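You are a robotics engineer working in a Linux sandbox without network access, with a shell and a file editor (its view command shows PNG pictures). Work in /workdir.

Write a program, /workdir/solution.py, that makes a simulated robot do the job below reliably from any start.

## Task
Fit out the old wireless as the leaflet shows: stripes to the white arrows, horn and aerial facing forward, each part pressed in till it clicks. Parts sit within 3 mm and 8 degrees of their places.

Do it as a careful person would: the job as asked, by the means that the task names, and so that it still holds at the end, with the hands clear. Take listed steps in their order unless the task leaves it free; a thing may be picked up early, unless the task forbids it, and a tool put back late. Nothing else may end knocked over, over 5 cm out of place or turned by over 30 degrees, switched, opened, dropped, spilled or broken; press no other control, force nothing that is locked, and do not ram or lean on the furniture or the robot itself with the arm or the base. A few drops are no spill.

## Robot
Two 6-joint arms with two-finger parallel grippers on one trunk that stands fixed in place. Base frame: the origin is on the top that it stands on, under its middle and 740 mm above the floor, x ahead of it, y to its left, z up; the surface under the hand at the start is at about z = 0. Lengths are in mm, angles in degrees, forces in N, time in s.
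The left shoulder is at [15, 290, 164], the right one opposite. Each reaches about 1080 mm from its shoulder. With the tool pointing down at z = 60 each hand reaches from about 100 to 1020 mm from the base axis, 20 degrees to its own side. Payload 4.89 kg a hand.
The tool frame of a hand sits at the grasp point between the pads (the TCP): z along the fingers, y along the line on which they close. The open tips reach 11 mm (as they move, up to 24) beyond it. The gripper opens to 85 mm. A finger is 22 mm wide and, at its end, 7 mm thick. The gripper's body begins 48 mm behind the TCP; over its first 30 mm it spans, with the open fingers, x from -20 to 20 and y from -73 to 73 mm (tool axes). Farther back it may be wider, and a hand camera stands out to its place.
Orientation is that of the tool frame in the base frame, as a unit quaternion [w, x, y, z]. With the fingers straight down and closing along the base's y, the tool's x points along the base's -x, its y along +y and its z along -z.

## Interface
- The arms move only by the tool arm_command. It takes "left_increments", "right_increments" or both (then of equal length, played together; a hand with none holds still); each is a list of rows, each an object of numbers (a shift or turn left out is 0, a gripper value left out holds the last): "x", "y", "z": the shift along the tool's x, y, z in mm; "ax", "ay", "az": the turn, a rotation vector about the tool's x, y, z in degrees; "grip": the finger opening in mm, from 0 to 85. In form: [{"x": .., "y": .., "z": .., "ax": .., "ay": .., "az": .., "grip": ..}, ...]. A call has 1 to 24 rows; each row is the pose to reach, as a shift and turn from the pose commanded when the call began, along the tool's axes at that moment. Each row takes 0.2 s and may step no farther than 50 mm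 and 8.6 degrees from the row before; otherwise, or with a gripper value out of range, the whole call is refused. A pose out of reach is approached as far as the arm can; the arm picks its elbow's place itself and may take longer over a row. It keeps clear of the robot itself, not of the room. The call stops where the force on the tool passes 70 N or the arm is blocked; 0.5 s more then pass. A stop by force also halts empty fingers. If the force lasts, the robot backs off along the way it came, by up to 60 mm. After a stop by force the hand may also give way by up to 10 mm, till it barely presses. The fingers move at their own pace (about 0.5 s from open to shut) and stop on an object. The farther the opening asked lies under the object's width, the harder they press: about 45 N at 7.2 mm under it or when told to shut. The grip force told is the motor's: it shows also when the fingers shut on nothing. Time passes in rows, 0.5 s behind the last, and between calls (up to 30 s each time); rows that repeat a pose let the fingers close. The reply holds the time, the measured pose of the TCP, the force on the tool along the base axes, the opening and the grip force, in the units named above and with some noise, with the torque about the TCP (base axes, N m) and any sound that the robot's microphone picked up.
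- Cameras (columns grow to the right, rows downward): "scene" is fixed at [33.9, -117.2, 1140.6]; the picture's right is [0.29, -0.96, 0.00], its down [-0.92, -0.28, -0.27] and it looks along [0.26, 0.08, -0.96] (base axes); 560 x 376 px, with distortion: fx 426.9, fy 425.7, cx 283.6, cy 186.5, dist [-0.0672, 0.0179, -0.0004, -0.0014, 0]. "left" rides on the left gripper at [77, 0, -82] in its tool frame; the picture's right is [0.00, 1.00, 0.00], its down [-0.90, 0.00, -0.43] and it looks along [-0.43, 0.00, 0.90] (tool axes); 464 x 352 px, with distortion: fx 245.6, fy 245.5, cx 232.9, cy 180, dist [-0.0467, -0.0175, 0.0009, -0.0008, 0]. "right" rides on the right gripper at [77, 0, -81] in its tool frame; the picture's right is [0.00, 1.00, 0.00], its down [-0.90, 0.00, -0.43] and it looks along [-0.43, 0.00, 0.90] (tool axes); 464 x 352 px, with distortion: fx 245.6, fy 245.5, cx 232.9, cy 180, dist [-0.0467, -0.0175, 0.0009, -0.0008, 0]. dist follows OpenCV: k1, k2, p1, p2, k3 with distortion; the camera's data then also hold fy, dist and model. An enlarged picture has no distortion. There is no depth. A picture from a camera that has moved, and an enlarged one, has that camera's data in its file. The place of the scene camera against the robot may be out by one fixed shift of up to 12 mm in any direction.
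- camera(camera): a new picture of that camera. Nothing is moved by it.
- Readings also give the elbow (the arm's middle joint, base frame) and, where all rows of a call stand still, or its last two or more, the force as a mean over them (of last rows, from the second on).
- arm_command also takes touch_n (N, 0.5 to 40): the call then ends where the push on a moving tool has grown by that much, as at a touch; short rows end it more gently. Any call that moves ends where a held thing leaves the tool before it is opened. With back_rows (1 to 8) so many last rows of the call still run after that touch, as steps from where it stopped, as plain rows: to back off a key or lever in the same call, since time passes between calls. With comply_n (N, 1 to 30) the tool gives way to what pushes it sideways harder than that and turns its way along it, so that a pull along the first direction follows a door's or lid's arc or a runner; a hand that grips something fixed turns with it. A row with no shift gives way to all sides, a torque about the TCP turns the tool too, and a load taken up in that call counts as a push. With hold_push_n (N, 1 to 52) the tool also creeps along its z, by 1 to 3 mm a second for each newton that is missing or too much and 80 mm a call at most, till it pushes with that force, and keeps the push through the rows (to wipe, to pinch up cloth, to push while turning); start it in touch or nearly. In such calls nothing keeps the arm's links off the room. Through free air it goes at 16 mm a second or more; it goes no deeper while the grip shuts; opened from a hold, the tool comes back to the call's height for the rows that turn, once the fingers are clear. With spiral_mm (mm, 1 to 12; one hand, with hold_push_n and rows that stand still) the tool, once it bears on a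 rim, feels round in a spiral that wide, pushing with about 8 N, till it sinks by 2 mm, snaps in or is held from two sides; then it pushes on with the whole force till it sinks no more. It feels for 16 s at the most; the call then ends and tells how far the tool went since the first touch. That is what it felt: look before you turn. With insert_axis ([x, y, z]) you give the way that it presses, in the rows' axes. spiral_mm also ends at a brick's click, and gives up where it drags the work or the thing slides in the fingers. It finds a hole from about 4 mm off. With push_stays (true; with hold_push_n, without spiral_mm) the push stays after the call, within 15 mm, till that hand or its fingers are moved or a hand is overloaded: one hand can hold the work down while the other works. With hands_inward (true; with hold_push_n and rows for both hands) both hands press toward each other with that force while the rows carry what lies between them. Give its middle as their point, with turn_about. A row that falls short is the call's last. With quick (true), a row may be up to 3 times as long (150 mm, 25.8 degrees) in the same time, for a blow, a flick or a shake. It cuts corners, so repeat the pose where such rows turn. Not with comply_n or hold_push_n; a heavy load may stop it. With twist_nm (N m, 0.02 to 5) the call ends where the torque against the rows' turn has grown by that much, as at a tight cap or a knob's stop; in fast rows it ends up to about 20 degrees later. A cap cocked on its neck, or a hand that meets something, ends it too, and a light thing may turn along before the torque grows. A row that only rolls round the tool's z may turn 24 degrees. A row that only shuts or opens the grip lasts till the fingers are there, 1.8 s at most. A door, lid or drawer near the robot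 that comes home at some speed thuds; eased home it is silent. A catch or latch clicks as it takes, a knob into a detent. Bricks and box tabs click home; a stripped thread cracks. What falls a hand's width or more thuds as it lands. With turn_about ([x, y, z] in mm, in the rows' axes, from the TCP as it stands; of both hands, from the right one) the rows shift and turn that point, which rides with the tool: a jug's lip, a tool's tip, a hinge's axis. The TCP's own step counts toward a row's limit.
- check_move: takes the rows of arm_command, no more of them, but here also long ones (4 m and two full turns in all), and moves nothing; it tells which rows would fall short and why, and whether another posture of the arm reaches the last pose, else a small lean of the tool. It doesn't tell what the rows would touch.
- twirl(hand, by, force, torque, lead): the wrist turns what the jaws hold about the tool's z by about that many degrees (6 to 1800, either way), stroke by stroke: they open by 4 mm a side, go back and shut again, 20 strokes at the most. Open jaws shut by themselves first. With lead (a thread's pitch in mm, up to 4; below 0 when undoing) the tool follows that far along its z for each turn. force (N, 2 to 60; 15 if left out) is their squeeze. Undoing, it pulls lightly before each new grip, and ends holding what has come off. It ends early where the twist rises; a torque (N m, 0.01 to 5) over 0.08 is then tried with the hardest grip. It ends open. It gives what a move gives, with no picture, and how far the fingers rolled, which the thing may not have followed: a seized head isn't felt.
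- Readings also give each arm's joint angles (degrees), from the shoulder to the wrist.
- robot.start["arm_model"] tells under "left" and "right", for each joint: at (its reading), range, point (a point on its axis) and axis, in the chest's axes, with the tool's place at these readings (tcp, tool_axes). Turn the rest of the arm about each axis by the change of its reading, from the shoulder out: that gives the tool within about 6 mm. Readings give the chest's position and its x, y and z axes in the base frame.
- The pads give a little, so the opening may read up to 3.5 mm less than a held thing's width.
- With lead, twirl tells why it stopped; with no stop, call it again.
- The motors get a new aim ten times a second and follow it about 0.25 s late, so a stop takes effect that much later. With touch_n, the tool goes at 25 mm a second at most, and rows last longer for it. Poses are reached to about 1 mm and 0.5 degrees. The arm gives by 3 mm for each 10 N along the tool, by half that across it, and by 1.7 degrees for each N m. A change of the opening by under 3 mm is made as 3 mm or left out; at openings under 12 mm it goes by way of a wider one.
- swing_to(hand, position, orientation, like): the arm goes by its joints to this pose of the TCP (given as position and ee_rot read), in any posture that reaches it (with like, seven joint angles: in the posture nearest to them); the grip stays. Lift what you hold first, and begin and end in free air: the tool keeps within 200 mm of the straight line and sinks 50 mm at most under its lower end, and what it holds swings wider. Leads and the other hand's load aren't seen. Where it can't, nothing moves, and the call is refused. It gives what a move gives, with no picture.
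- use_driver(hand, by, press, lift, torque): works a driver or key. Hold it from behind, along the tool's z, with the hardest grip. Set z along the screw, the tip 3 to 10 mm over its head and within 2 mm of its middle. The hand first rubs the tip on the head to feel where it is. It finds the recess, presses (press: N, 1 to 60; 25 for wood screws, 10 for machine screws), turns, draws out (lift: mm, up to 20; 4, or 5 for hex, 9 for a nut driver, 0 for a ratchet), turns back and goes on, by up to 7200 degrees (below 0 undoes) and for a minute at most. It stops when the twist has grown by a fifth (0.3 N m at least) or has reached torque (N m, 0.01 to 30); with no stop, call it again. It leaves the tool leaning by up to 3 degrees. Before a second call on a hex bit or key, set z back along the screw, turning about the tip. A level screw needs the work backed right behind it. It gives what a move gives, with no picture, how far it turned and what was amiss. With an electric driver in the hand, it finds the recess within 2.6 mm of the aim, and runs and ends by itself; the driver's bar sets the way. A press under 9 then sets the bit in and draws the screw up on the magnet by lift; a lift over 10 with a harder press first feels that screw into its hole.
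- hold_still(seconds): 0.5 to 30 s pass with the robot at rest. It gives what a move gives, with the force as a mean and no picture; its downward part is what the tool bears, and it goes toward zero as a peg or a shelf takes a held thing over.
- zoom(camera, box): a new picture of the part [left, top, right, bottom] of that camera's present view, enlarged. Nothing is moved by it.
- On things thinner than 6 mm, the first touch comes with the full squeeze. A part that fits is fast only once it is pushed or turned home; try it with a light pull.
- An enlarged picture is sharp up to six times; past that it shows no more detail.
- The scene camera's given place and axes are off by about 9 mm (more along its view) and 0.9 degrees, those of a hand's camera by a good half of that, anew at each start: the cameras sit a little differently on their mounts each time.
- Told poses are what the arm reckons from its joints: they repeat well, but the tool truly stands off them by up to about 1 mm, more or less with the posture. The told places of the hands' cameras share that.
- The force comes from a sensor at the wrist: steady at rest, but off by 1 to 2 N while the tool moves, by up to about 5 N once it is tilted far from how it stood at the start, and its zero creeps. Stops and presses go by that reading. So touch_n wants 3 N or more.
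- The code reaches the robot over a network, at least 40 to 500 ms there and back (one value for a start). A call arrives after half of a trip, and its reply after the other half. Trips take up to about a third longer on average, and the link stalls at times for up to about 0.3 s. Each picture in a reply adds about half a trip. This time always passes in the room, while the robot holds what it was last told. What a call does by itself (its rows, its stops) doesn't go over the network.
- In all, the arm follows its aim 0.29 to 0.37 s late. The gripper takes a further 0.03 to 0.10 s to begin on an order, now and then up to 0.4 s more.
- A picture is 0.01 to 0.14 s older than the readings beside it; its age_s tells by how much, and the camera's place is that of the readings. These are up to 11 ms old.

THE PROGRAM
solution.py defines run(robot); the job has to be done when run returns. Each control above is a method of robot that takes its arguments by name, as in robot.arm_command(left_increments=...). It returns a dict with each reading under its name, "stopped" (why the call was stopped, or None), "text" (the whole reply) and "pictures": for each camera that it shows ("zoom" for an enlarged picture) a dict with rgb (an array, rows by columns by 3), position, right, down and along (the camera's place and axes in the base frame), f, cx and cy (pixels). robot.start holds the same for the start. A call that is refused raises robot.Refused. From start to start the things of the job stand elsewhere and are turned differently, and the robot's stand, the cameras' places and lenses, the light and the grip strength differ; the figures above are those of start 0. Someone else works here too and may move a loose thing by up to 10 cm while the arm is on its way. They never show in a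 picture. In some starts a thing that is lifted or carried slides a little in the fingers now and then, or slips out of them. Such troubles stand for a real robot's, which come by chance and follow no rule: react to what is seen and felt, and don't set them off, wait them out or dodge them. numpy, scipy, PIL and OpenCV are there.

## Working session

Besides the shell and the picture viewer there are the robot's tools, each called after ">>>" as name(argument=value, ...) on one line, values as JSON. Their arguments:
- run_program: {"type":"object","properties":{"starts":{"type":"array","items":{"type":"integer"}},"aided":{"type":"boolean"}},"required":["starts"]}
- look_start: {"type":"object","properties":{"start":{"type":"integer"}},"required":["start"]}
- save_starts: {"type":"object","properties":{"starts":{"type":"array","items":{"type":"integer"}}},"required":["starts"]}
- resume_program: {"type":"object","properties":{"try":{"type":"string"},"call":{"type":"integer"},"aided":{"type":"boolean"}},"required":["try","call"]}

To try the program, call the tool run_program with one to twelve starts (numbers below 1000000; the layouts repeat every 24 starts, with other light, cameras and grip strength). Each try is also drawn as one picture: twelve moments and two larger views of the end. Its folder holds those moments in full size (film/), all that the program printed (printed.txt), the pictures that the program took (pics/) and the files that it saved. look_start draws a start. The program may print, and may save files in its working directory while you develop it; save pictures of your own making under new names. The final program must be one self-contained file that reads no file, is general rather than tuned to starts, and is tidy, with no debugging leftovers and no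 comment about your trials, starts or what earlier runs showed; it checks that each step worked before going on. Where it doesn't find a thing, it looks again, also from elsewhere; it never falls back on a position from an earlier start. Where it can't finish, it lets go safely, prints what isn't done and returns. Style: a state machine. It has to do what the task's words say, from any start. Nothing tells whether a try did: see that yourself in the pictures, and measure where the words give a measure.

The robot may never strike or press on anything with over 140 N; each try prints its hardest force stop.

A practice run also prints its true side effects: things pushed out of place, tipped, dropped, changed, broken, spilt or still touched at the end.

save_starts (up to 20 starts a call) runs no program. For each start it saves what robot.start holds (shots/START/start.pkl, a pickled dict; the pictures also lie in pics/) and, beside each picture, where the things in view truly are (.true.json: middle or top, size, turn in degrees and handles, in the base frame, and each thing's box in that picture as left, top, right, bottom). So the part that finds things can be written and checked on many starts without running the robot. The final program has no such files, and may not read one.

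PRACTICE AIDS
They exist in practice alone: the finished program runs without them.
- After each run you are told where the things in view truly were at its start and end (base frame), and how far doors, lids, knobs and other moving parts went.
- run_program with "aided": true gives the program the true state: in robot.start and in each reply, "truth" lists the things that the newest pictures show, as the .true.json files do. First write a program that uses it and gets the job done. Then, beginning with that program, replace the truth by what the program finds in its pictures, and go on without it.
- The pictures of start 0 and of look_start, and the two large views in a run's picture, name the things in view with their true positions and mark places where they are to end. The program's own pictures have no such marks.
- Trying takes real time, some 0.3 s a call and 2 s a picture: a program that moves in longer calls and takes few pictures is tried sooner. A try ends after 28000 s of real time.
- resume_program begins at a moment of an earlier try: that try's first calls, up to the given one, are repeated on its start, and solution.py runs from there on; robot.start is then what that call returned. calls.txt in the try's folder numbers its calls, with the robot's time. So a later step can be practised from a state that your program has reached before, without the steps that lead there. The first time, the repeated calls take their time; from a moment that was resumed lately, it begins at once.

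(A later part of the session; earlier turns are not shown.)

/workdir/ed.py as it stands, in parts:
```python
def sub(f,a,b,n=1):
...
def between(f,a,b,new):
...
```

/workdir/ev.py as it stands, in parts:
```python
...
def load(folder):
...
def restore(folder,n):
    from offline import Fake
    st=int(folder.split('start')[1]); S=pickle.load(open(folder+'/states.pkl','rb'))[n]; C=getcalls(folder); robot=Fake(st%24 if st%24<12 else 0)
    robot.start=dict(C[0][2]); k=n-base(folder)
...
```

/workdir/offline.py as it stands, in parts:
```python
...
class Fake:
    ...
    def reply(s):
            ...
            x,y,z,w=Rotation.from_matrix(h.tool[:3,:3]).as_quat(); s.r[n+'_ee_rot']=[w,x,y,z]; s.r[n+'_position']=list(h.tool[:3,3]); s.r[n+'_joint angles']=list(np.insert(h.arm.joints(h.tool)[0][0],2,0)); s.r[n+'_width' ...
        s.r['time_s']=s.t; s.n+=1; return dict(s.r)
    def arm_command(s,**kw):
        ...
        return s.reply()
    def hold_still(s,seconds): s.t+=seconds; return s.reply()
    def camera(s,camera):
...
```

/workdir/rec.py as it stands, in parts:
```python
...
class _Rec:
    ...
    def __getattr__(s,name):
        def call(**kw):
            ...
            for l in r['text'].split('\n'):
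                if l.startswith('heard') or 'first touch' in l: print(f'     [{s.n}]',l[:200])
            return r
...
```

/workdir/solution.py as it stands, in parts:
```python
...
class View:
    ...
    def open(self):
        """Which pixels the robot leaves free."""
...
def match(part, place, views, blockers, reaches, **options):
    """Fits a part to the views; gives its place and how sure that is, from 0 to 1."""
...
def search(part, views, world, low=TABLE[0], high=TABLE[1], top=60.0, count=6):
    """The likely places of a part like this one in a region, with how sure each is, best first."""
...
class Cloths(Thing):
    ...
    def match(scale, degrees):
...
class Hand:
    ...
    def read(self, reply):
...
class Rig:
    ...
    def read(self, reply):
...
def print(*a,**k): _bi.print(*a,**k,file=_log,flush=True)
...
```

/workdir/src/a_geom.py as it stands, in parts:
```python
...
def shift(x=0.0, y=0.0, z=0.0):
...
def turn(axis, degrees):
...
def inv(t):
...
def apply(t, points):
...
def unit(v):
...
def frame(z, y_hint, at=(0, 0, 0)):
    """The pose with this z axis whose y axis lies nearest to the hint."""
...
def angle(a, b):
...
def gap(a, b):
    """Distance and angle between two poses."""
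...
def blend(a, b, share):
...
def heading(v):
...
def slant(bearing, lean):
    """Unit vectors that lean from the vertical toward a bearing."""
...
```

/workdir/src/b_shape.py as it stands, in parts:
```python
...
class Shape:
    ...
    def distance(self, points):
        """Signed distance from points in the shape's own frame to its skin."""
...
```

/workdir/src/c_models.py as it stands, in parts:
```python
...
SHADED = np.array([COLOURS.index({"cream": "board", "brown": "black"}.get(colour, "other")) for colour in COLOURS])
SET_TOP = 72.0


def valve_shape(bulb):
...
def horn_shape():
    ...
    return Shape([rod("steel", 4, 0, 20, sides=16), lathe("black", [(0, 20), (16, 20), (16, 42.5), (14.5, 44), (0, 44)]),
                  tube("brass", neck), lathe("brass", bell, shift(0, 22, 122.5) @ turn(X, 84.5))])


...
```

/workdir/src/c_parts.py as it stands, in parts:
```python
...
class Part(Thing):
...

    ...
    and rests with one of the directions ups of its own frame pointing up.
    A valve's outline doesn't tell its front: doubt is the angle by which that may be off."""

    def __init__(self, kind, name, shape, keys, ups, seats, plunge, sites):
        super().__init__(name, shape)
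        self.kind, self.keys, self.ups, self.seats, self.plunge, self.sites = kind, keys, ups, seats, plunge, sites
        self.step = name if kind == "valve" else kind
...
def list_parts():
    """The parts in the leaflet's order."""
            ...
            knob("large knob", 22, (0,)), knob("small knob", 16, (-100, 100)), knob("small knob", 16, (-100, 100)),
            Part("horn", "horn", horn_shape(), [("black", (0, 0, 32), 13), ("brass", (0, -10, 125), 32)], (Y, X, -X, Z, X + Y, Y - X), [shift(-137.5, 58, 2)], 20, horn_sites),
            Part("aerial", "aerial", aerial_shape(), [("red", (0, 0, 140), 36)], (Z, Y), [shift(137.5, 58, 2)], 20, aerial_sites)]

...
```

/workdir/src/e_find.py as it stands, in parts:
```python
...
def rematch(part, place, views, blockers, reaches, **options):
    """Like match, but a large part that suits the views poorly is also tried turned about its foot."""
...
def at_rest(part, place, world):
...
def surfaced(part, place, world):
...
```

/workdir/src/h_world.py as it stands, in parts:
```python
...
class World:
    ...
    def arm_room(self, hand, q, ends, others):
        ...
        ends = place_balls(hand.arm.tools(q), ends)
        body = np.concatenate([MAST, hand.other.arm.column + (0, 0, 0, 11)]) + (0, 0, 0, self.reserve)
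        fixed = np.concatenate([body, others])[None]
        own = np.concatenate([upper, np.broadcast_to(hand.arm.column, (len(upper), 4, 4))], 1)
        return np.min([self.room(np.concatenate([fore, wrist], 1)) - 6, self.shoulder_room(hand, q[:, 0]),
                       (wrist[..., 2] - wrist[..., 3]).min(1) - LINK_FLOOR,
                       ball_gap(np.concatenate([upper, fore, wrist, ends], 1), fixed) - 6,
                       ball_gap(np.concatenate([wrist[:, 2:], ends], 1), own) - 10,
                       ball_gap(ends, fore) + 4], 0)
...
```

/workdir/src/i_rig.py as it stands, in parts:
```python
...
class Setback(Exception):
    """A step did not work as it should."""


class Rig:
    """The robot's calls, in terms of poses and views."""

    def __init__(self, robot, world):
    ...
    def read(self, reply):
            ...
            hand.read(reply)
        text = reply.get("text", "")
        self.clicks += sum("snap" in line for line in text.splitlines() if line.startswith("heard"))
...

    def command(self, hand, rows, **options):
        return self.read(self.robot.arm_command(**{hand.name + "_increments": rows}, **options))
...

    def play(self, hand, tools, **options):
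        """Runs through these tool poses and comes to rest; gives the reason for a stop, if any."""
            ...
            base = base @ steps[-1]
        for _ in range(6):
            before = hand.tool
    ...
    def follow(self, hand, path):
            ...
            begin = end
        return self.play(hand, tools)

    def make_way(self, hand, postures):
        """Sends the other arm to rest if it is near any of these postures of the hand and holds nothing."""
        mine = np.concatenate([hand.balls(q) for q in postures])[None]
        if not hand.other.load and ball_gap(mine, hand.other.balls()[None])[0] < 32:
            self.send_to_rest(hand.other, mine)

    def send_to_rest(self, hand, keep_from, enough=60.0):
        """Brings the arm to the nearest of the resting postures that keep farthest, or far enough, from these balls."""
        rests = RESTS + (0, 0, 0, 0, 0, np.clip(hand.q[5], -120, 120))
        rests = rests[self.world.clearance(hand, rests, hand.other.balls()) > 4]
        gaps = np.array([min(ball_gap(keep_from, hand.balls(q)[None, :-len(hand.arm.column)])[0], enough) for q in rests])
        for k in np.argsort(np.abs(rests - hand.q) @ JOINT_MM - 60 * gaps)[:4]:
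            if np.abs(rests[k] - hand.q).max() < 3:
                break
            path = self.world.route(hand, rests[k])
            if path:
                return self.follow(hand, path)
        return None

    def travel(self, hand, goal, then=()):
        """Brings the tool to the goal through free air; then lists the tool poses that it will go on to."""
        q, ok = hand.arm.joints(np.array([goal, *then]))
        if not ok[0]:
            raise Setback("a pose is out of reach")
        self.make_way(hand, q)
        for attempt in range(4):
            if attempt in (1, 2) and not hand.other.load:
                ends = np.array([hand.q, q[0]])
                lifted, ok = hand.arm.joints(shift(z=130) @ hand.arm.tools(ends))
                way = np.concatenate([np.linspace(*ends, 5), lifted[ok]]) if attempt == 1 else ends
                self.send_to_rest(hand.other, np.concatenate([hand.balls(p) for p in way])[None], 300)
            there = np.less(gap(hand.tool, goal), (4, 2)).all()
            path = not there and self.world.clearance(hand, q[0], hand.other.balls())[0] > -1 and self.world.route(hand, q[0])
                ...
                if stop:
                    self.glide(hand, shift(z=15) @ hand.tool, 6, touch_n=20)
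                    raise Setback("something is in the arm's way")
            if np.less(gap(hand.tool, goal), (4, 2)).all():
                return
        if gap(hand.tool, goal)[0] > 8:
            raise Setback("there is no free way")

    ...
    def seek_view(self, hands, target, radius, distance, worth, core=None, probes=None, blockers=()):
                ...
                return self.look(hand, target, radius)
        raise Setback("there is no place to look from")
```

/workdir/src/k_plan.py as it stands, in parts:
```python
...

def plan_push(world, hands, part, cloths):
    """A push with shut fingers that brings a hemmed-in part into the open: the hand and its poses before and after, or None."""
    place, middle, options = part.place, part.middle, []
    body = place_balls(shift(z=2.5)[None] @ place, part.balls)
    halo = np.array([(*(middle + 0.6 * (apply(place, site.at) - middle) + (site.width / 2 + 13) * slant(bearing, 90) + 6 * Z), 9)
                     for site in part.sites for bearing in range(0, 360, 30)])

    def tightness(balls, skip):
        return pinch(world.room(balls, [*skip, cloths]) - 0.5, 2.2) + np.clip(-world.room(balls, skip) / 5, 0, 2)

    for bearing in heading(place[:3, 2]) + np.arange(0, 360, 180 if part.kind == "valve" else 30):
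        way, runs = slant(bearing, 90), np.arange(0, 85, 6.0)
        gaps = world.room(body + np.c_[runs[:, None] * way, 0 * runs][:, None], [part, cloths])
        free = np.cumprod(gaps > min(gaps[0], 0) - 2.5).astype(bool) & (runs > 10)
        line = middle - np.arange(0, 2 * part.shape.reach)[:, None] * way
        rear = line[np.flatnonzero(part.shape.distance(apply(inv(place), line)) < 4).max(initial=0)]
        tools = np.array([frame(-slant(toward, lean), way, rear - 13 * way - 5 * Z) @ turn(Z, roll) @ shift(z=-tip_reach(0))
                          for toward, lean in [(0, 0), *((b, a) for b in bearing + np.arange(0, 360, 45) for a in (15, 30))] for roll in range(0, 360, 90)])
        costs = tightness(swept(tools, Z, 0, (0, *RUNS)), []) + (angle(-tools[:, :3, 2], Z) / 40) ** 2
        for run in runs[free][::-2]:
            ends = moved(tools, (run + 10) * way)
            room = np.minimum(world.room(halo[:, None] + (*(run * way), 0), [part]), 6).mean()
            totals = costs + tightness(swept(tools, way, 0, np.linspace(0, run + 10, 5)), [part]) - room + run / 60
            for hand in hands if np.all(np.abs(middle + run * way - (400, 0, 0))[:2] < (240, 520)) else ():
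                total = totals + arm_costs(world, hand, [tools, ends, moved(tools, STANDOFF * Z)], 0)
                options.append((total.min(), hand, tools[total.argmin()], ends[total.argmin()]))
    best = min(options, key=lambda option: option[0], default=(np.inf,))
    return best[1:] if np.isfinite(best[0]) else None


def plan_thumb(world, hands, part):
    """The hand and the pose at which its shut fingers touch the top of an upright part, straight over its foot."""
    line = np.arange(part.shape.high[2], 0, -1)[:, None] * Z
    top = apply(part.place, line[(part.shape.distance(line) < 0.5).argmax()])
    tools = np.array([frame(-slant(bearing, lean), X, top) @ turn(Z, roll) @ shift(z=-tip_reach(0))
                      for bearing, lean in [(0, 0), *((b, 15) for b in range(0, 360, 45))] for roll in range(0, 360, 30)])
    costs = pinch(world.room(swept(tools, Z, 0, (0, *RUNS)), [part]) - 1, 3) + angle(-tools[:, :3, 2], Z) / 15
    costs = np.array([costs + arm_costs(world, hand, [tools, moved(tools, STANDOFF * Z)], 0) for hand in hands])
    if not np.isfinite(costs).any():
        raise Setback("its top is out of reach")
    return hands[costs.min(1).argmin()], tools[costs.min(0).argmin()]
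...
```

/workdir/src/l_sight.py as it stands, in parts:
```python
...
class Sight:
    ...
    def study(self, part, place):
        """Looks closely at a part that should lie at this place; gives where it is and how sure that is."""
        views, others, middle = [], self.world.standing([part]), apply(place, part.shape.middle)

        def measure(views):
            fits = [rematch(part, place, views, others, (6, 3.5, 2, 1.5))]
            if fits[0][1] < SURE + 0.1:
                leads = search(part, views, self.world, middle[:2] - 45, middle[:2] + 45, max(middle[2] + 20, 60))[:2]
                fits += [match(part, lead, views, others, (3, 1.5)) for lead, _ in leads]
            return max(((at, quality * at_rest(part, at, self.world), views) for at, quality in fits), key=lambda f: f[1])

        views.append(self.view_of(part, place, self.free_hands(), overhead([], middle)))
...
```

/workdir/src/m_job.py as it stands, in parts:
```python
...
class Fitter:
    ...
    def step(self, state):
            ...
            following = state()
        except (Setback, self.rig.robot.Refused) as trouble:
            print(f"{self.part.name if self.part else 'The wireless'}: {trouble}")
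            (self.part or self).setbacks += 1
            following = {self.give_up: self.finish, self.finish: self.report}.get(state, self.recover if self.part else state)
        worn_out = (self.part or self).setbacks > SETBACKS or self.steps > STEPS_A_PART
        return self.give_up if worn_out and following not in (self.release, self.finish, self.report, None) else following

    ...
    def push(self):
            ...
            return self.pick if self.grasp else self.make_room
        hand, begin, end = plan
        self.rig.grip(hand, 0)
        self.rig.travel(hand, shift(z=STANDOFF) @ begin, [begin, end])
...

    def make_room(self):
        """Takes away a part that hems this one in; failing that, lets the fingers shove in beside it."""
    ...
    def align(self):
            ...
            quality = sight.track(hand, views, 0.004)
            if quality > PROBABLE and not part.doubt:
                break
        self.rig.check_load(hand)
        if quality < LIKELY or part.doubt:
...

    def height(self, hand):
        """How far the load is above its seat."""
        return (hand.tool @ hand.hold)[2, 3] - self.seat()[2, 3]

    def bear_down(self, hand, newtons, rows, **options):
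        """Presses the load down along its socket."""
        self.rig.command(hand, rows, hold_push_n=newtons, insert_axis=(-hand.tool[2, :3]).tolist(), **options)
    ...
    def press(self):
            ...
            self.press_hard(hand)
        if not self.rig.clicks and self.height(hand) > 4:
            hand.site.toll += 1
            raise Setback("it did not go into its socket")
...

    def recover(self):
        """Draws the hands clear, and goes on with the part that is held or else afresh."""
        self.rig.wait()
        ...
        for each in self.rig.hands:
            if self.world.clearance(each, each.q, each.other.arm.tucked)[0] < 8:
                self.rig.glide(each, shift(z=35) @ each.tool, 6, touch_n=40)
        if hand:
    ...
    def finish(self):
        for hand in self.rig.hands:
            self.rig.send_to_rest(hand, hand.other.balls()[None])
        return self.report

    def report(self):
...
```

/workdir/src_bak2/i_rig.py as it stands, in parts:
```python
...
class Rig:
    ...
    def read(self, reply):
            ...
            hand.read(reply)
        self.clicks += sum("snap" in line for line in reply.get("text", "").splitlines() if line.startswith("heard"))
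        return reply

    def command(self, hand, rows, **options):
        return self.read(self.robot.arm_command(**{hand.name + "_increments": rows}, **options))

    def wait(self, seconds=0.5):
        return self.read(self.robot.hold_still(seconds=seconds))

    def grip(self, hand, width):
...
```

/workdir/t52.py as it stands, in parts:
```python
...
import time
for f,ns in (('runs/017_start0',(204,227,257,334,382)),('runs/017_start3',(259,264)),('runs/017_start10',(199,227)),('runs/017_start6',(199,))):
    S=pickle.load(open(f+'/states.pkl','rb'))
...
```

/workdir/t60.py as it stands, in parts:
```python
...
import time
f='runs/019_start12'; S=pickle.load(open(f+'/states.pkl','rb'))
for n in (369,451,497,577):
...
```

```bash
cd /workdir && python - <<'E'
import glob,re
for f in sorted(glob.glob('runs/01[789]_start*')):
    try: L=open(f+'/log.txt').read().splitlines()
    except: continue
    on=False; out=[]
    for l in L:
        m=re.match(r'\[\d+ \d+s\] (\w+) ?(.*)',l)
        if m:
            if m[1]=='EXAMINE': on='horn' in m[2]
            if on and m[1] in('PICK','HAND_OVER','CARRY'):
                g=re.search(r'(left|right) site (\d) depth (\d+) cost ([\d.]+) lean (\d+)',m[2]); out.append(f"{m[1][0]}:{g[1][0]}s{g[2]}l{g[5]}")
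            elif on and m[1] in ('THUMB','LAY_DOWN','PUSH'): out.append(m[1])
        elif on:
            if 'snap' in l: out.append('SNAP')
            if 'thud' in l: out.append('THUD')
            if l.startswith('horn:'): out.append('!'+l[6:24])
            g=re.search(r'height ([-\d.]+) off \[(.*)\]',l)
            if g and (not out or out[-1]!='h'+g[1]): out.append('h'+g[1])
    print(f[5:],' '.join(out)[:330])
E
grep -n -B1 -A3 "check_move" runs/011_start0/calls.txt | cut -c1-300 | head; grep -n "check_move" -A3 runs/011_start0/solution.py | head -20; grep -n -i "short\|reach" runs/011_start0/printed.txt | head -5 | cut -c1-400
```

```text
017_start0 P:rs0l15 H:ls2l30 C:ls2l30 h2.6 SNAP
017_start1 P:rs0l34 C:rs0l67 h21.3 SNAP
017_start10 P:ls0l39 C:ls0l60 h21.1 h2.8 SNAP
017_start3 
017_start5 P:rs0l2 H:ls2l22 C:ls2l23 h2.2 SNAP
017_start6 P:rs1l5 H:ls0l60 C:ls0l60 h19.9 SNAP
017_start7 
017_start8 P:rs0l29 C:rs0l52 h20.0 h1.3 SNAP
018_start24 P:rs0l20 H:ls2l30 C:ls2l31 h2.4 SNAP
018_start26 P:rs2l1 H:ls0l60 C:ls0l61 h20.7 SNAP
018_start27 P:ls0l33 H:rs2l30 C:rs2l29 h1.5 SNAP
018_start28 P:rs1l15 H:ls0l60 C:ls0l60 h20.2 h3.1 SNAP
018_start31 P:rs2l22 C:rs2l23 h1.4 SNAP
018_start33 P:rs2l30 C:rs2l30 h20.9 SNAP
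018_start34 P:ls0l38 C:ls0l59 h20.2 h2.9 SNAP
018_start35 P:rs2l21 H:ls0l60 C:ls0l56 h19.1 h1.9 SNAP
019_start12 
019_start13 P:rs0l32 C:rs0l69 h2.8 SNAP
019_start14 P:ls0l21 !it did not come up P:ls0l21 H:rs2l30 C:rs2l31 h21.3 h17.2 !it did not go into C:rs2l32 h21.1 h-1.4 h-46.4 THUD !it does not sit ri P:rs1l6 !the fingers did no P:rs1l16 !the fingers did no P:rs1l15 !the fingers did no P:rs1l31 !the fingers did no P:rs1l1 !the fingers did no P:rs0l4 C:rs0l59 h3.3 SNAP
019_start15 P:rs0l30 H:ls2l30 C:ls2l30 h20.5 SNAP
019_start16 P:rs0l15 H:ls2l23 H:rs0l45 C:rs0l44 h1.5 SNAP
019_start17 P:rs0l36 C:rs0l59 h20.8 SNAP
019_start18 P:rs0l1 H:ls2l30 C:ls2l30 h2.8 SNAP
019_start19 P:rs0l1 H:ls2l23 LAY_DOWN !it had to be laid  P:rs2l51 C:rs2l39 h2.4 SNAP
4-4 10.2 s arm_command
5:5 10.4 s check_move
6-6 12.3 s arm_command
7:7 12.4 s check_move
8-8 14.7 s arm_command
9:9 14.9 s check_move
10-10 16.7 s arm_command
11:11 16.9 s check_move
12-12 18.4 s arm_command
13:13 18.6 s check_move
1420:        print(robot.check_move(left_increments=[dict(x=d[0,3],y=d[1,3],z=d[2,3])])['text'][:300])
1421-        s=rig.glide(L,g,10,touch_n=10); print(back,s,gap(L.tool,g),gap(R.tool,A),L.force,R.force)
1422-    rig.look(L); rig.look(R)
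1423-    for dx in (3,6,9):
5:every row is in reach
7:every row is in reach
9:every row is in reach
11:every row is in reach
13:every row is in reach
```

```bash
cd /workdir && python ev.py 019_start14 555 576 2>&1 | tail -3
```

```text
(no output)
```

View /workdir/o.png

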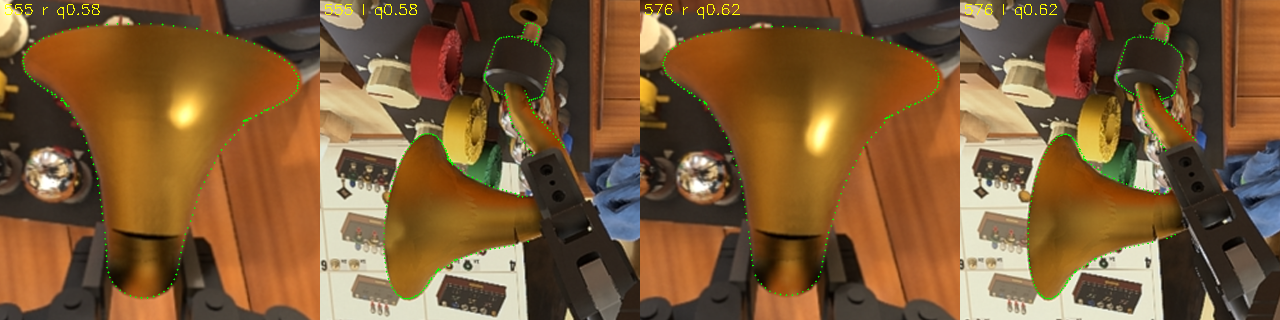

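```bash
cd /workdir && python ev.py 019_start14 620 664 737 2>&1 | tail -3; grep -h "study horn" runs/01[6789]*/log.txt | grep -o "q[01]\.[0-9]*" | sort | uniq -c | tr '\n' ' '; sed -n '/^def rematch/,/^def /p;/^def at_rest/,/^def /p;/^def search(/,/^def /p' src/e_f*.py
```

```text
      1 q0.19       2 q0.20       1 q0.22       1 q0.25       1 q0.29       1 q0.37       1 q0.40       1 q0.41       1 q0.42       1 q0.43       1 q0.44       2 q0.47       1 q0.48       2 q0.69       2 q0.70       2 q0.72       8 q0.73       5 q0.74       3 q0.75       5 q0.76       8 q0.77       6 q0.78       2 q0.79       4 q0.80       1 q0.81       5 q0.82       5 q0.83       3 q0.84       1 q0.85       1 q0.86       1 q0.87       1 q0.88       1 q0.89 def rematch(part, place, views, blockers, reaches, **options):
    """Like match, but a large part that suits the views poorly is also tried turned about its foot."""
    place, quality = match(part, place, views, blockers, reaches, **options)
    for yaws in (range(0, 360, 24), range(12, 360, 24)) if part.shape.reach > 55 else ():
        if 0.1 < quality < 0.6:
            fits = [match(part, place @ turn(Z, yaw), views, blockers, (14, 10, 6, 4), **options) for yaw in yaws]
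            fits = [match(part, at, views, blockers, (8, 5, 3, 2, 1.5), **options) for at, _ in sorted(fits, key=lambda f: -f[1])[:3]]
            place, quality = max([(place, quality), *fits], key=lambda f: f[1])
    return place, quality


def agreement(shape, place, views, blockers):
def at_rest(part, place, world):
    """How well the part could lie at this place, neither in mid-air nor inside the furniture nor in another's stead, up to 1."""
    middles = [thing.middle for thing in world.things if isinstance(thing, Part) and thing.place is not None and thing is not part]
    if any(np.linalg.norm(apply(place, part.shape.middle) - middle) < 16 for middle in middles):
        return 0.0
    balls = place_balls(place[None], part.balls)
    above = world.room(balls, [part])[0]
    inside = -world.room(balls[:, part.balls[:, 2] > part.plunge], [t for t in world.things if isinstance(t, Part) or not t.opaque])[0]
    return np.clip(1 - max(above - 10, inside - 7, 0) / 12, 0.3, 1)


def surfaced(part, place, world):
def search(part, views, world, low=TABLE[0], high=TABLE[1], top=60.0, count=6):
    """The likely places of a part like this one in a region, with how sure each is, best first."""
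    others, yaws = world.standing([part]), np.array([turn(Z, yaw) for yaw in range(0, 360, 15)])
    starts = [start for key in part.keys for start in key_leads(part, key, views, world, (*low, 12), (*high, top + part.shape.reach), count)]
    for board in world.things:
        for kind, foot in board.holes if board.place is not None else ():
            places = board.place @ shift(*foot) @ (yaws[:1] if kind in ("coil", "valve") else yaws)
            near = showing(views, apply(places[0], part.shape.middle))
            if kind == part.kind and near and ((places[0, :2, 3] > low) & (places[0, :2, 3] < high)).all():
                starts.append((near, places[np.argsort(-cover(part.shape, places, near))[:2]]))
    found = [(*max((match(part, p, near, others, (6, 3.5, 2.5)) for p in places), key=lambda f: f[1]), near) for near, places in starts if len(places)]
    found.sort(key=lambda f: -f[1])
    for k, (place, quality, near) in enumerate(found[:4] if part.shape.reach > 55 else ()):
        found[k] = *max((place, quality), (match if k > 1 else rematch)(part, place, near, others, (12, 8, 5, 3.5, 2.5)), key=lambda f: f[1]), near
    return sorted(((place, quality * at_rest(part, place, world)) for place, quality, _ in found), key=lambda f: -f[1])


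def search_boards(views, boards, world):
```

View /workdir/o.png

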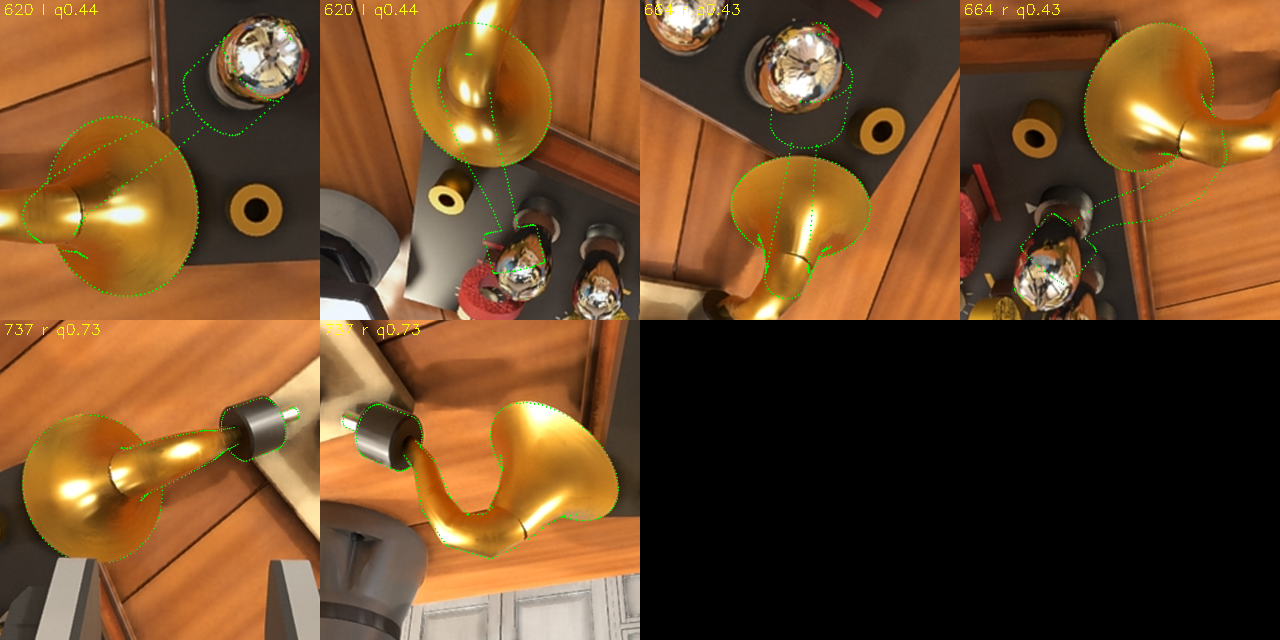

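```bash
cd /workdir && cp solution.py sol019.py && cat > solution.py <<'E'
def run(robot):
    for rows in ([dict(x=30.0*k, y=-8.0*k) for k in range(1,20)], [dict(y=-30.0*k, x=6.0*k, z=-4.0*k) for k in range(1,20)], [dict(x=-40.0*k) for k in range(1,20)],[dict(z=-5.)]):
        r=robot.check_move(left_increments=rows); print(list(r.keys()), r['stopped']); print(r['text'][:900])
E
```

```text
(no output)
```

>>> run_program(starts=[0], aided=true)

```text
start 0: the program ran to its end; ended at 1 s after 4 calls; force stops 0; side effects: none; picture: runs/020_start0/film.png
truly, at the start (base frame, mm): wireless set middle [353.0, 71.0, 47.0], turned 81.0 degrees; radio valve middle [478.0, 288.0, 22.0], turned 59.0 degrees; radio valve middle [388.0, 437.0, 27.0], turned -26.0 degrees; radio valve middle [232.0, 433.0, 27.0], turned 101.0 degrees; output valve middle [302.0, 401.0, 27.0], turned -39.0 degrees; plug-in coil middle [395.0, -142.0, 20.0], turned 22.0 degrees; plug-in coil middle [330.0, -325.0, 55.0], turned -90.0 degrees; plug-in coil middle [330.0, -175.0, 58.0], turned -90.0 degrees; small knob middle [290.0, -236.0, 23.0], turned -3.0 degrees; large tuning knob middle [181.0, -324.0, 20.0], turned 120.0 degrees; small knob middle [218.0, -160.0, 23.0], turned -106.0 degrees; loudspeaker horn middle [345.0, 306.0, 34.0], turned -89.0 degrees; frame aerial middle [430.0, -250.0, 110.0], turned -70.0 degrees; blue t-shirt middle [602.0, 96.0, 32.0], its own corners (two of the hem, then the upper outer ends) [[681.0, 100.0, 1.0], [609.0, 92.0, 1.0], [553.0, 194.0, 1.0], [657.0, 19.0, 1.0]], the middle of its top edge [518.0, 118.0, 5.0], 20% lying open; leaflet middle [596.0, -266.0, 133.0], turned -88.0 degrees; coil board middle [330.0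, -250.0, 18.0], turned -90.0 degrees
truly, at the end (base frame, mm): wireless set middle [353.0, 71.0, 47.0], turned 81.0 degrees; radio valve middle [478.0, 288.0, 22.0], turned 59.0 degrees; radio valve middle [388.0, 437.0, 27.0], turned -26.0 degrees; radio valve middle [232.0, 433.0, 27.0], turned 101.0 degrees; output valve middle [302.0, 401.0, 27.0], turned -39.0 degrees; plug-in coil middle [395.0, -142.0, 20.0], turned 22.0 degrees; plug-in coil middle [330.0, -325.0, 55.0], turned -90.0 degrees; plug-in coil middle [330.0, -175.0, 58.0], turned -90.0 degrees; small knob middle [290.0, -236.0, 23.0], turned -3.0 degrees; large tuning knob middle [181.0, -324.0, 20.0], turned 120.0 degrees; small knob middle [218.0, -160.0, 23.0], turned -106.0 degrees; loudspeaker horn middle [345.0, 306.0, 34.0], turned -89.0 degrees; frame aerial middle [430.0, -250.0, 110.0], turned -70.0 degrees; blue t-shirt middle [602.0, 96.0, 32.0], its own corners (two of the hem, then the upper outer ends) [[681.0, 100.0, 1.0], [609.0, 92.0, 1.0], [553.0, 194.0, 1.0], [657.0, 19.0, 1.0]], the middle of its top edge [518.0, 118.0, 5.0], 20% lying open; leaflet middle [596.0, -266.0, 133.0], turned -88.0 degrees; coil board middle [330.0, -250.0, 18.0], turned -90.0 degrees
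['stopped', 'text', 'left hand would fall short', 'truth', 'pictures'] None
left hand would fall short: row 19 (row 19: the arm would meet the robot's body; short by 4.0 mm and 0.0 degrees; no clear posture reaches the last pose from here; it does with the tool turned by [15.0, 0.0, 0.0] degrees about the base axes)
['stopped', 'text', 'left hand would fall short', 'truth', 'pictures'] None
left hand would fall short: row 13, 14, 15, 16, 17, 18, 19 (row 13: the arm would meet the other arm; short by 28.0 mm and 0.0 degrees; no clear posture reaches the last pose from here)
['stopped', 'text', 'left hand would fall short', 'truth', 'pictures'] None
left hand would fall short: row 8, 9, 10, 11, 12, 13, 14, 15, 16, 17, 18, 19 (row 8: joint 3 at its end (1 is at the shoulder); short by 40.0 mm and 0.0 degrees; no clear posture reaches the last pose from here)
['stopped', 'text', 'every row is in reach', 'truth', 'pictures'] None
every row is in reach
```

```bash
cd /workdir && cat ed.py && cat > x1.py <<'E'
from ed import *
# A: turning about the bell too
between('e_find' if 'def rematch' in open('src/e_find.py').read() else 'e_fit','def rematch','def agreement','''def rematch(part, place, views, blockers, reaches, **options):
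    """Like match, but a part that suits the views poorly is also tried turned about each of its round ends."""
    place, quality = match(part, place, views, blockers, reaches, **options)
    for first, end in product((0, 12), part.round_ends):
        if 0.1 < quality < 0.6:
            fits = [match(part, place @ end @ turn(Z, a) @ inv(end), views, blockers, (14, 10, 6, 4), **options) for a in range(first, 360, 24)]
            fits = [match(part, at, views, blockers, (8, 5, 3, 2, 1.5), **options) for at, _ in sorted(fits, key=lambda f: -f[1])[:3]]
            place, quality = max([(place, quality), *fits], key=lambda f: f[1])
    return place, quality


''')
E
grep -n "import" src/a_geom.py; grep -n "reach > 55" src/*.py; python -c "
from dev import *
for p in list_parts(): print(p.name, round(p.shape.reach), len(p.shape.skin_at))"; sed -n '60,110p' rec.py
```

```text
def sub(f,a,b,n=1):
    p='/workdir/src/'+f+'.py' if '.' not in f else '/workdir/'+f; s=open(p).read(); assert a in s,(f,a[:60]); assert n==0 or s.count(a)==n,(f,s.count(a),a[:60]); open(p,'w').write(s.replace(a,b))
def between(f,a,b,new):
    p='/workdir/src/'+f+'.py'; s=open(p).read(); i=s.index(a); j=s.index(b,i) if b else len(s); open(p,'w').write(s[:i]+new+s[j:])
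1:from contextlib import contextmanager
2:from functools import cached_property
3:from itertools import compress
5:import cv2
6:import numpy as np
7:from scipy import ndimage
8:from scipy.optimize import least_squares
9:from scipy.sparse.csgraph import dijkstra
10:from scipy.spatial import ConvexHull
11:from scipy.spatial.transform import Rotation
src/e_find.py:96:    for yaws in (range(0, 360, 24), range(12, 360, 24)) if part.shape.reach > 55 else ():
src/e_find.py:181:    for k, (place, quality, near) in enumerate(found[:4] if part.shape.reach > 55 else ()):
radio valve 48 667
radio valve 48 667
radio valve 48 667
output valve 48 667
red coil 39 725
yellow coil 42 864
green coil 46 1019
large knob 25 466
small knob 20 293
small knob 20 293
horn 89 1778
aerial 94 1782
    b=s.set.place; old(s); d=inv(b)@s.set.place; print(f'   [{REC.n}] relocate set',d[:3,3])
_match=match
def match(part,place,views,*a,**k):
    r=_match(part,place,views,*a,**k)
    if part.seat is not None and a[1:2]==((3,1.5),) and 'sway' in k: _event('check',part,views,place,*r); print(f'   [{REC.n}] check q{r[1]:.2f}',_d(place,r[0],part),_true(part,place))
    return r
def _state(F):
    return dict(n=REC.n,things=[(t.place,getattr(t,'seat',None),getattr(t,'traces',None)) for t in F.world.things],hands=[(h.mount,h.gains,h.load and F.parts.index(h.load),h.load and h.load.sites.index(h.site),h.hold) for h in F.rig.hands],
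        part=F.part and F.parts.index(F.part),cloth=np.packbits(F.cloths.filled),cloth_at=F.cloths.shape and F.cloths.shape.points.astype(np.int16),doubt=[p.doubt for p in F.parts])
def _more(F,S):
    if S.get('cloth_at') is not None:
        F.cloths.filled=np.unpackbits(S['cloth'])[:F.cloths.filled.size].reshape(F.cloths.filled.shape)>0; F.cloths.shape=Heap(S['cloth_at'].astype(float),5.0)
    else: F.cloths.place=None
    for p,k in zip(F.parts,S.get('doubt',[])): p.doubt=k
def run(robot):
    global REC,FIT
    REC=_Rec(robot); t0=_tm.process_time(); F=FIT=Fitter(REC); state=F.find_set; states={}
    if 'RESUME' in globals():
        S=_pk.loads(__import__('zlib').decompress(_b64.b64decode(RESUME))); F.leaflet.shape=leaflet_shape(245); state=getattr(F,S['state'])
        for t,(p,seat,tr) in zip(F.world.things,S['things']): t.place,t.seat,t.traces=p,seat,tr
        for h,(m,g,l,si,ho) in zip(F.rig.hands,S['hands']):
            h.mount,h.gains,h.hold=m,g,ho
            if l is not None: h.load=F.parts[l]; h.site=h.load.sites[si]
        F.part=None if S['part'] is None else F.parts[S['part']]
        _more(F,S)
        if 'RESUME_HOOK' in globals(): state=RESUME_HOOK(F) or state
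    try:
        while state:
            nm=state.__name__; g=F.grasp; extra=''
            if nm in('choose','decide','survey','recover','inspect','scrutinise'): states[REC.n]=dict(_state(F),state=nm); _pk.dump(states,open('states.pkl','wb'))
            if nm in('pick','carry','hand_over'):
                T=g.tool(F.part.place if nm=='pick' else g.seat); extra=f"{g.hand.name} site {F.part.sites.index(g.site)} depth {apply(g.hold,g.site.at)[2]:.0f} cost {g.cost:.1f} lean {angle(-T[:3,2],Z):.0f} open {g.opening:.0f} w {g.hand.other.width if nm=='hand_over' else g.hand.width}"
            if nm not in('choose','decide','check','inspect','align','release'): print(f"[{REC.n} {REC.t:.0f}s] {nm.upper()} {F.part.name if F.part and nm in('examine','seek') else ''}{extra}")
            if nm=='choose' and sum(p.seat is not None for p in F.parts)>=globals().get('STOP_AFTER',99): break
            state=F.step(state)
    except Exception: print(_tb.format_exc()); _bi.print(_tb.format_exc()[-300:])
    _bi.print('MB',__import__('resource').getrusage(0).ru_maxrss//1024,'cpu',round(_tm.process_time()-t0),'sim',REC.t,'calls',REC.n,'setbacks',[p.setbacks for p in F.parts],'fitted',sum(p.seat is not None for p in F.parts))
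```

```bash
cd /workdir && cat >> x1.py <<'E'
sub('a_geom','from itertools import compress','from itertools import compress, product')
sub('e_find','found[:4] if part.shape.reach > 55 else ()','found[:4] if part.round_ends else ()')
sub('c_models','SET_TOP = 72.0\n','SET_TOP = 72.0\nBELL = shift(0, 22, 122.5) @ turn(X, 84.5)\n')
sub('c_models','bell, shift(0, 22, 122.5) @ turn(X, 84.5))','bell, BELL)')
sub('c_parts','''    A valve's outline doesn't tell its front: doubt is the angle by which that may be off."""

    def __init__(self, kind, name, shape, keys, ups, seats, plunge, sites):
        super().__init__(name, shape)
''','''    A large part's round ends are frames about whose z a wrong fit may be turned.
    A valve's outline doesn't tell its front: doubt is the angle by which that may be off."""

    def __init__(self, kind, name, shape, keys, ups, seats, plunge, sites, round_ends=()):
        super().__init__(name, shape)
        self.round_ends = round_ends
''')
sub('c_parts','''(Y, X, -X, Z, X + Y, Y - X), [shift(-137.5, 58, 2)], 20, horn_sites),''','''(Y, X, -X, Z, X + Y, Y - X),
                 [shift(-137.5, 58, 2)], 20, horn_sites, [np.eye(4), BELL]),''')
sub('c_parts','20, aerial_sites)]','20, aerial_sites, [np.eye(4)])]')
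# B
sub('l_sight','''            return max(((at, quality * at_rest(part, at, self.world), views) for at, quality in fits), key=lambda f: f[1])
''','''            return max(((at, trust * quality * at_rest(part, at, self.world), views) for at, quality in fits), key=lambda f: f[1])
''')
sub('l_sight','''        views, others, middle = [], self.world.standing([part]), apply(place, part.shape.middle)

        def measure''','''        views, others, middle = [], self.world.standing([part]), apply(place, part.shape.middle)
        # The horn's bell alone makes a fair match.
        trust = 0.68 if part.kind == "horn" else 1.0

        def measure''')
# C
sub('m_job','''            if quality > PROBABLE and not part.doubt:
                break
''','''            if quality > PROBABLE and not part.doubt and not hand.site.toll:
                break
''')
# D
between('m_job','    def height(self, hand):','    def bear_down','''    def height(self, hand):
        """How far the load is above its seat; endless if it has slid off beside its socket."""
        x, y, z = (inv(self.seat()) @ hand.tool @ hand.hold)[:3, 3]
        return z if np.hypot(x, y) < 6 and z > -5 else np.inf

''')
sub('m_job','''        if not self.rig.clicks and self.height(hand) > 4:
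''','''        if not self.rig.clicks and self.height(hand) > 4:
''')
# E
sub('i_rig','''    """A step did not work as it should."""
''','''    """A step did not work as it should."""


class Jam(Setback):
    """An arm cannot get to where it is needed."""
''')
between('i_rig','        text = reply.get("text", "")','    def command','''        self.clicks += sum("snap" in line for line in reply.get("text", "").splitlines() if line.startswith("heard"))
        return reply

    def falls_short(self, reply):
        """Whether the reply says that a row falls short; if the robot itself is in the way, it gets a wider berth."""
        self.world.reserve = min(self.world.reserve + 5 * ("would meet" in reply["text"]), 20)
        return "short by" in reply["text"]

''')
between('i_rig','    def play(','        for _ in range(6):','''    def play(self, hand, tools, wary=False, **options):
        """Runs through these tool poses, as far as the arm can follow, and comes to rest; gives the reason for a stop, if any."""
        base = hand.tool
        for first in range(0, len(tools), 24):
            steps = inv(base) @ np.array(tools[first:first + 24])
            numbers = np.c_[steps[:, :3, 3], Rotation.from_matrix(steps[:, :3, :3]).as_rotvec(degrees=True)]
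            rows = [dict(zip(("x", "y", "z", "ax", "ay", "az"), map(float, row))) for row in numbers]
            if wary and self.falls_short(self.robot.check_move(**{hand.name + "_increments": rows})):
                break
            reply = self.command(hand, rows, **options)
            if reply["stopped"]:
                return reply["stopped"]
            if self.falls_short(reply):
                break
            base = base @ steps[-1]
''')
sub('i_rig','        return self.play(hand, tools)\n','        return self.play(hand, tools, wary=True)\n')
between('i_rig','    def make_way(','    def travel(','''    def make_way(self, hand, postures):
        """Sends the other arm to rest if it holds nothing and the hand, in any of these postures, is near it or across it."""
        other, mine = hand.other, np.concatenate([hand.balls(q) for q in postures])[None]
        across = hand.arm.side * ((hand.arm.tools(postures) - other.tool) @ (0, 0, -HAND, 1))[:, 1]
        if not other.load and (ball_gap(mine, other.balls()[None])[0] < 32 or across.max() > 60):
            self.send_to_rest(other, mine)

    def send_to_rest(self, hand, keep_from, enough=60.0):
        """Brings the arm to the nearest of the resting postures that keep farthest, or far enough, from these balls; tells whether it could."""
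        rests = RESTS + (0, 0, 0, 0, 0, np.clip(hand.q[5], -120, 120))
        rests = rests[self.world.clearance(hand, rests, hand.other.balls()) > 4]
        gaps = np.array([min(ball_gap(keep_from, hand.balls(q)[None, :-len(hand.arm.column)])[0], enough) for q in rests])
        for rest in rests[np.argsort(np.abs(rests - hand.q) @ JOINT_MM - 60 * gaps)[:4]]:
            path = np.abs(rest - hand.q).max() > 3 and self.world.route(hand, rest)
            if path and self.follow(hand, path):
                self.back_off(hand)
            if np.abs(rest - hand.q).max() <= 3:
                return True
        return False

    def rest_arms(self):
        """Brings the free arms to rest; if the other one bars the way, that one first."""
        for hand in self.hands:
            if not hand.load and not self.send_to_rest(hand, hand.other.balls()[None]):
                for each in (hand.other, hand):
                    self.send_to_rest(each, each.other.balls()[None])

    def back_off(self, hand):
        self.glide(hand, shift(z=15) @ hand.tool, 6, touch_n=20)
        raise Setback("something is in the arm's way")

''')
sub('i_rig','''                    self.glide(hand, shift(z=15) @ hand.tool, 6, touch_n=20)
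                    raise Setback("something is in the arm's way")
''','''                    self.back_off(hand)
''')
sub('i_rig','raise Setback("there is no free way")','raise Jam("there is no free way")')
sub('i_rig','raise Setback("there is no place to look from")','raise Jam("there is no place to look from")')
sub('h_world','''        body = np.concatenate([MAST, hand.other.arm.column + (0, 0, 0, 11)]) + (0, 0, 0, self.reserve)
        fixed = np.concatenate([body, others])[None]
''','''        fixed = np.concatenate([MAST, hand.other.arm.column + (0, 0, 0, 11), others])[None]
''')
sub('h_world','''                       ball_gap(np.concatenate([upper, fore, wrist, ends], 1), fixed) - 6,
''','''                       ball_gap(np.concatenate([upper, fore, wrist], 1), fixed) - 6 - self.reserve,
                       ball_gap(ends, fixed) - 6 - 0.2 * self.reserve,
''')
between('m_job','        except (Setback, self.rig.robot.Refused)','        worn_out =','''        except (Setback, self.rig.robot.Refused) as trouble:
            print(f"{self.part.name if self.part else 'The wireless'}: {trouble}")
            (self.part or self).setbacks += 1
            remedy = self.untangle if isinstance(trouble, Jam) else self.recover
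            following = {self.give_up: self.finish, self.finish: self.report}.get(state, remedy if self.part else state)
''')
sub('m_job','''    def recover(self):
''','''    def untangle(self):
        self.rig.rest_arms()
        return self.recover

    def recover(self):
''')
sub('m_job','''            if self.world.clearance(each, each.q, each.other.arm.tucked)[0] < 8:
''','''            if self.world.room(place_balls(each.tool[None], each.end_balls()))[0] < 8:
''')
sub('m_job','''        for hand in self.rig.hands:
            self.rig.send_to_rest(hand, hand.other.balls()[None])
        return self.report
''','''        self.rig.rest_arms()
        return self.report
''')
# F
between('k_plan','def plan_push(','def plan_thumb','''def plan_push(world, hands, part, cloths):
    """A stroke with shut fingers that brings a hemmed-in part into the open, or None.

    It gives the hand, its poses before and after, and whether it drags the part by its flat top rather than push it from behind."""
    place, middle, options = part.place, part.middle, []
    body, skin = place_balls(shift(z=2.5)[None] @ place, part.balls), apply(place, part.shape.skin_at)
    lid = skin[skin[:, 2] > skin[:, 2].max() - 2]
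    flat = np.linalg.eigvalsh(np.cov(lid[:, :2].T))[0] > 30
    halo = np.array([(*(middle + 0.6 * (apply(place, site.at) - middle) + (site.width / 2 + 13) * slant(bearing, 90) + 6 * Z), 9)
                     for site in part.sites for bearing in range(0, 360, 30)])
    grips, grip_costs = steep_grips(part)

    def tightness(balls, skip):
        return pinch(world.room(balls, [*skip, cloths]) - 0.5, 2.2) + np.clip(-world.room(balls, skip) / 5, 0, 2)

    def hemming(offset):
        room = np.minimum(world.room(halo[:, None] + (*offset, 0), [part]), 6).mean()
        return (grip_costs + pinch(world.room(grips + (*offset, 0), [part]) - 0.6, 2.2)).min(initial=6) - room

    for bearing in heading(place[:3, 2]) + np.arange(0, 360, 180 if part.kind == "valve" else 30):
        way, runs = slant(bearing, 90), np.arange(0, 85, 6.0)
        gaps = world.room(body + np.c_[runs[:, None] * way, 0 * runs][:, None], [part, cloths])
        runs = runs[np.cumprod(gaps > min(gaps[0], 0) - 2.5).astype(bool) & (runs > 10) & (np.abs(middle + runs[:, None] * way - (400, 0, 0))[:, :2] < (240, 520)).all(1)]
        strokes = [(run, hemming(run * way) + run / 60) for run in runs[::-2]]
        line = middle - np.arange(0, 2 * part.shape.reach)[:, None] * way
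        rear = line[np.flatnonzero(part.shape.distance(apply(inv(place), line)) < 4).max(initial=0)]
        for drags, tip, slack in [(False, rear - 13 * way - 5 * Z, 10)] + flat * [(True, lid.mean(0), 0)]:
            tools = np.array([frame(-slant(toward, lean), way, tip) @ turn(Z, roll) @ shift(z=-tip_reach(0))
                              for toward, lean in [(0, 0), *product(bearing + np.arange(0, 360, 45), (15,) if drags else (15, 30))] for roll in range(0, 360, 90)])
            costs = tightness(swept(tools, Z, 0, (0, *RUNS)), drags * [part]) + (angle(-tools[:, :3, 2], Z) / 40) ** 2 + 0.5 * drags
            for run, cost in strokes:
                ends = moved(tools, (run + slack) * way)
                totals = cost + costs + tightness(swept(tools, way, 0, np.linspace(0, run + slack, 5)), [part])
                for hand in hands:
                    total = totals + arm_costs(world, hand, [tools, ends, moved(tools, STANDOFF * Z)], 0)
                    options.append((total.min(), hand, tools[total.argmin()], ends[total.argmin()], drags))
    best = min(options, key=lambda option: option[0], default=(np.inf,))
    return best[1:] if np.isfinite(best[0]) else None


''')
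sub('k_plan','def plan_push(','''def steep_grips(part):
    """A sample of the grasps from above on the part as it lies, as the balls of the wide open hand, and their costs."""
    floor, balls, costs = apply(part.place, part.shape.corners)[:, 2].min(), [], []
    for site in part.sites:
        grasps, cost = site_grasps(part, site, part.place[2, :3])
        tools = part.place @ grasps
        wide = place_balls(tools, hand_balls(min(site.width + 16, 85)))
        k = np.flatnonzero((tools[:, 2, 2] < -0.85) & ((wide[..., 2] - wide[..., 3]).min(1) > floor + 1))
        balls.append(wide[k[::len(k) // 80 + 1]])
        costs.append(cost[k[::len(k) // 80 + 1]])
    return np.concatenate(balls), np.concatenate(costs)


def plan_push(''')
between('m_job','        hand, begin, end = plan\n','    def make_room','''        hand, begin, end, drags = plan
        self.rig.grip(hand, 0)
        self.rig.travel(hand, shift(z=STANDOFF) @ begin, [begin, end])
        self.last_look(hand)
        self.stirred = self.part.middle
        if drags:
            if self.rig.glide(hand, shift(z=-4) @ begin, 4, touch_n=3) and gap(hand.tool, begin)[0] < 6:
                self.rig.glide(hand, shift(*(end - begin)[:3, 3]) @ hand.tool, 3, hold_push_n=5)
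        elif not self.rig.glide(hand, begin, 5, touch_n=6):
            self.rig.glide(hand, end, 4, touch_n=8)
            self.rig.glide(hand, blend(hand.tool, begin, 0.1), 4, touch_n=10)
        self.part.place = shift(*(hand.tool - begin)[:3, 3] * (0.9, 0.9, 0)) @ self.part.place
        self.rig.glide(hand, shift(z=STANDOFF) @ hand.tool, 8, touch_n=15)
        raise Setback("it had to be pushed clear first")

''')
sub('offline.py','    def hold_still','    def check_move(s,**kw): return dict(text="every row is in reach",stopped=None,pictures={})\n    def hold_still')
sub('offline.py',"s.r['time_s']=s.t;","s.r['time_s']=s.t; s.r['text']=''; s.r['stopped']=None;")
sub('rec.py',"if l.startswith('heard') or 'first touch' in l:","if l.startswith('heard') or 'first touch' in l or 'short by' in l:")
E
python x1.py && export OMP_NUM_THREADS=1 OPENBLAS_NUM_THREADS=1 && cat > t62.py <<'E'
from ev import *
import time
for f,ns in (('runs/019_start12',(369,451,497,577)),('runs/017_start0',(204,257)),('runs/017_start3',(259,)),('runs/017_start10',(199,)),('runs/019_start13',(140,)),('runs/019_start19',(158,265,288))):
    S=pickle.load(open(f+'/states.pkl','rb')); E=[e for e in load(f) if e['name'] in('study','stripe')]
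    for n in ns:
        e=[e for e in E if e['n']<=n][-1]
        F=restore(f,min(k for k in S if k>=n)); part=F.part; part.place=p=surfaced(part,e['after'],F.world)
        t0=time.time(); pl=plan_push(F.world,F.rig.hands,part,F.cloths); t1=time.time()-t0
        if pl:
            d=(pl[2]-pl[1])[:3,3]; d2=d-(0 if pl[3] else 10)*unit(d); g=plan_pick(F.world,F.rig.hands,part,shift(*d2)@p,F.seats())
            print(f[-7:],n,part.name,pl[0].name,'drag' if pl[3] else 'push',d.round(),'lean',round(angle(-pl[1][:3,2],Z)),'then',g and (round(g.cost,1),part.sites.index(g.site)),round(t1,1))
        else: print(f,n,None)
E
python t62.py
```

```text
Traceback (most recent call last):
  File "/workdir/t62.py", line 8, in <module>
    t0=time.time(); pl=plan_push(F.world,F.rig.hands,part,F.cloths); t1=time.time()-t0
                       ~~~~~~~~~^^^^^^^^^^^^^^^^^^^^^^^^^^^^^^^^^^^
  File "/workdir/src/k_plan.py", line 250, in plan_push
    for drags, tip, slack in [(False, rear - 13 * way - 5 * Z, 10)] + flat * [(True, lid.mean(0), 0)]:
                                                                      ~~~~~^~~~~~~~~~~~~~~~~~~~~~~~~~
TypeError: can't multiply sequence by non-int of type 'numpy.bool'
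```

```bash
cd /workdir && export OMP_NUM_THREADS=1 OPENBLAS_NUM_THREADS=1 && python - <<'E'
from ed import *
sub('k_plan',"flat = np.linalg.eigvalsh(np.cov(lid[:, :2].T))[0] > 30","flat = bool(np.linalg.eigvalsh(np.cov(lid[:, :2].T))[0] > 30)")
E
python t62.py
```

```text
start12 369 red coil right drag [-10.  22.   0.] lean 15 then (np.float64(5.1), 1) 8.8
start12 451 red coil left drag [-12.  27.   0.] lean 0 then (np.float64(5.1), 2) 7.6
start12 497 red coil left drag [ 2. 24.  0.] lean 0 then (np.float64(5.0), 2) 7.8
start12 577 red coil left drag [-39.  28.   0.] lean 0 then (np.float64(5.3), 1) 5.6
_start0 204 radio valve left push [ -1. -28.   0.] lean 15 then None 2.9
_start0 257 radio valve left push [  2. -28.   0.] lean 15 then None 3.0
_start3 259 radio valve right push [22. -3.  0.] lean 15 then None 3.0
start10 199 radio valve right push [-94.   2.   0.] lean 15 then (np.float64(5.9), 2) 2.4
start13 140 radio valve left push [ -2. -94.   0.] lean 15 then (np.float64(3.7), 2) 3.1
start19 158 radio valve left push [ -5. -21.   0.] lean 30 then None 1.9
start19 265 radio valve right push [ -5. -21.   0.] lean 30 then None 2.7
start19 288 radio valve left push [ -5. -28.   0.] lean 15 then (np.float64(7.4), 2) 2.7
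```

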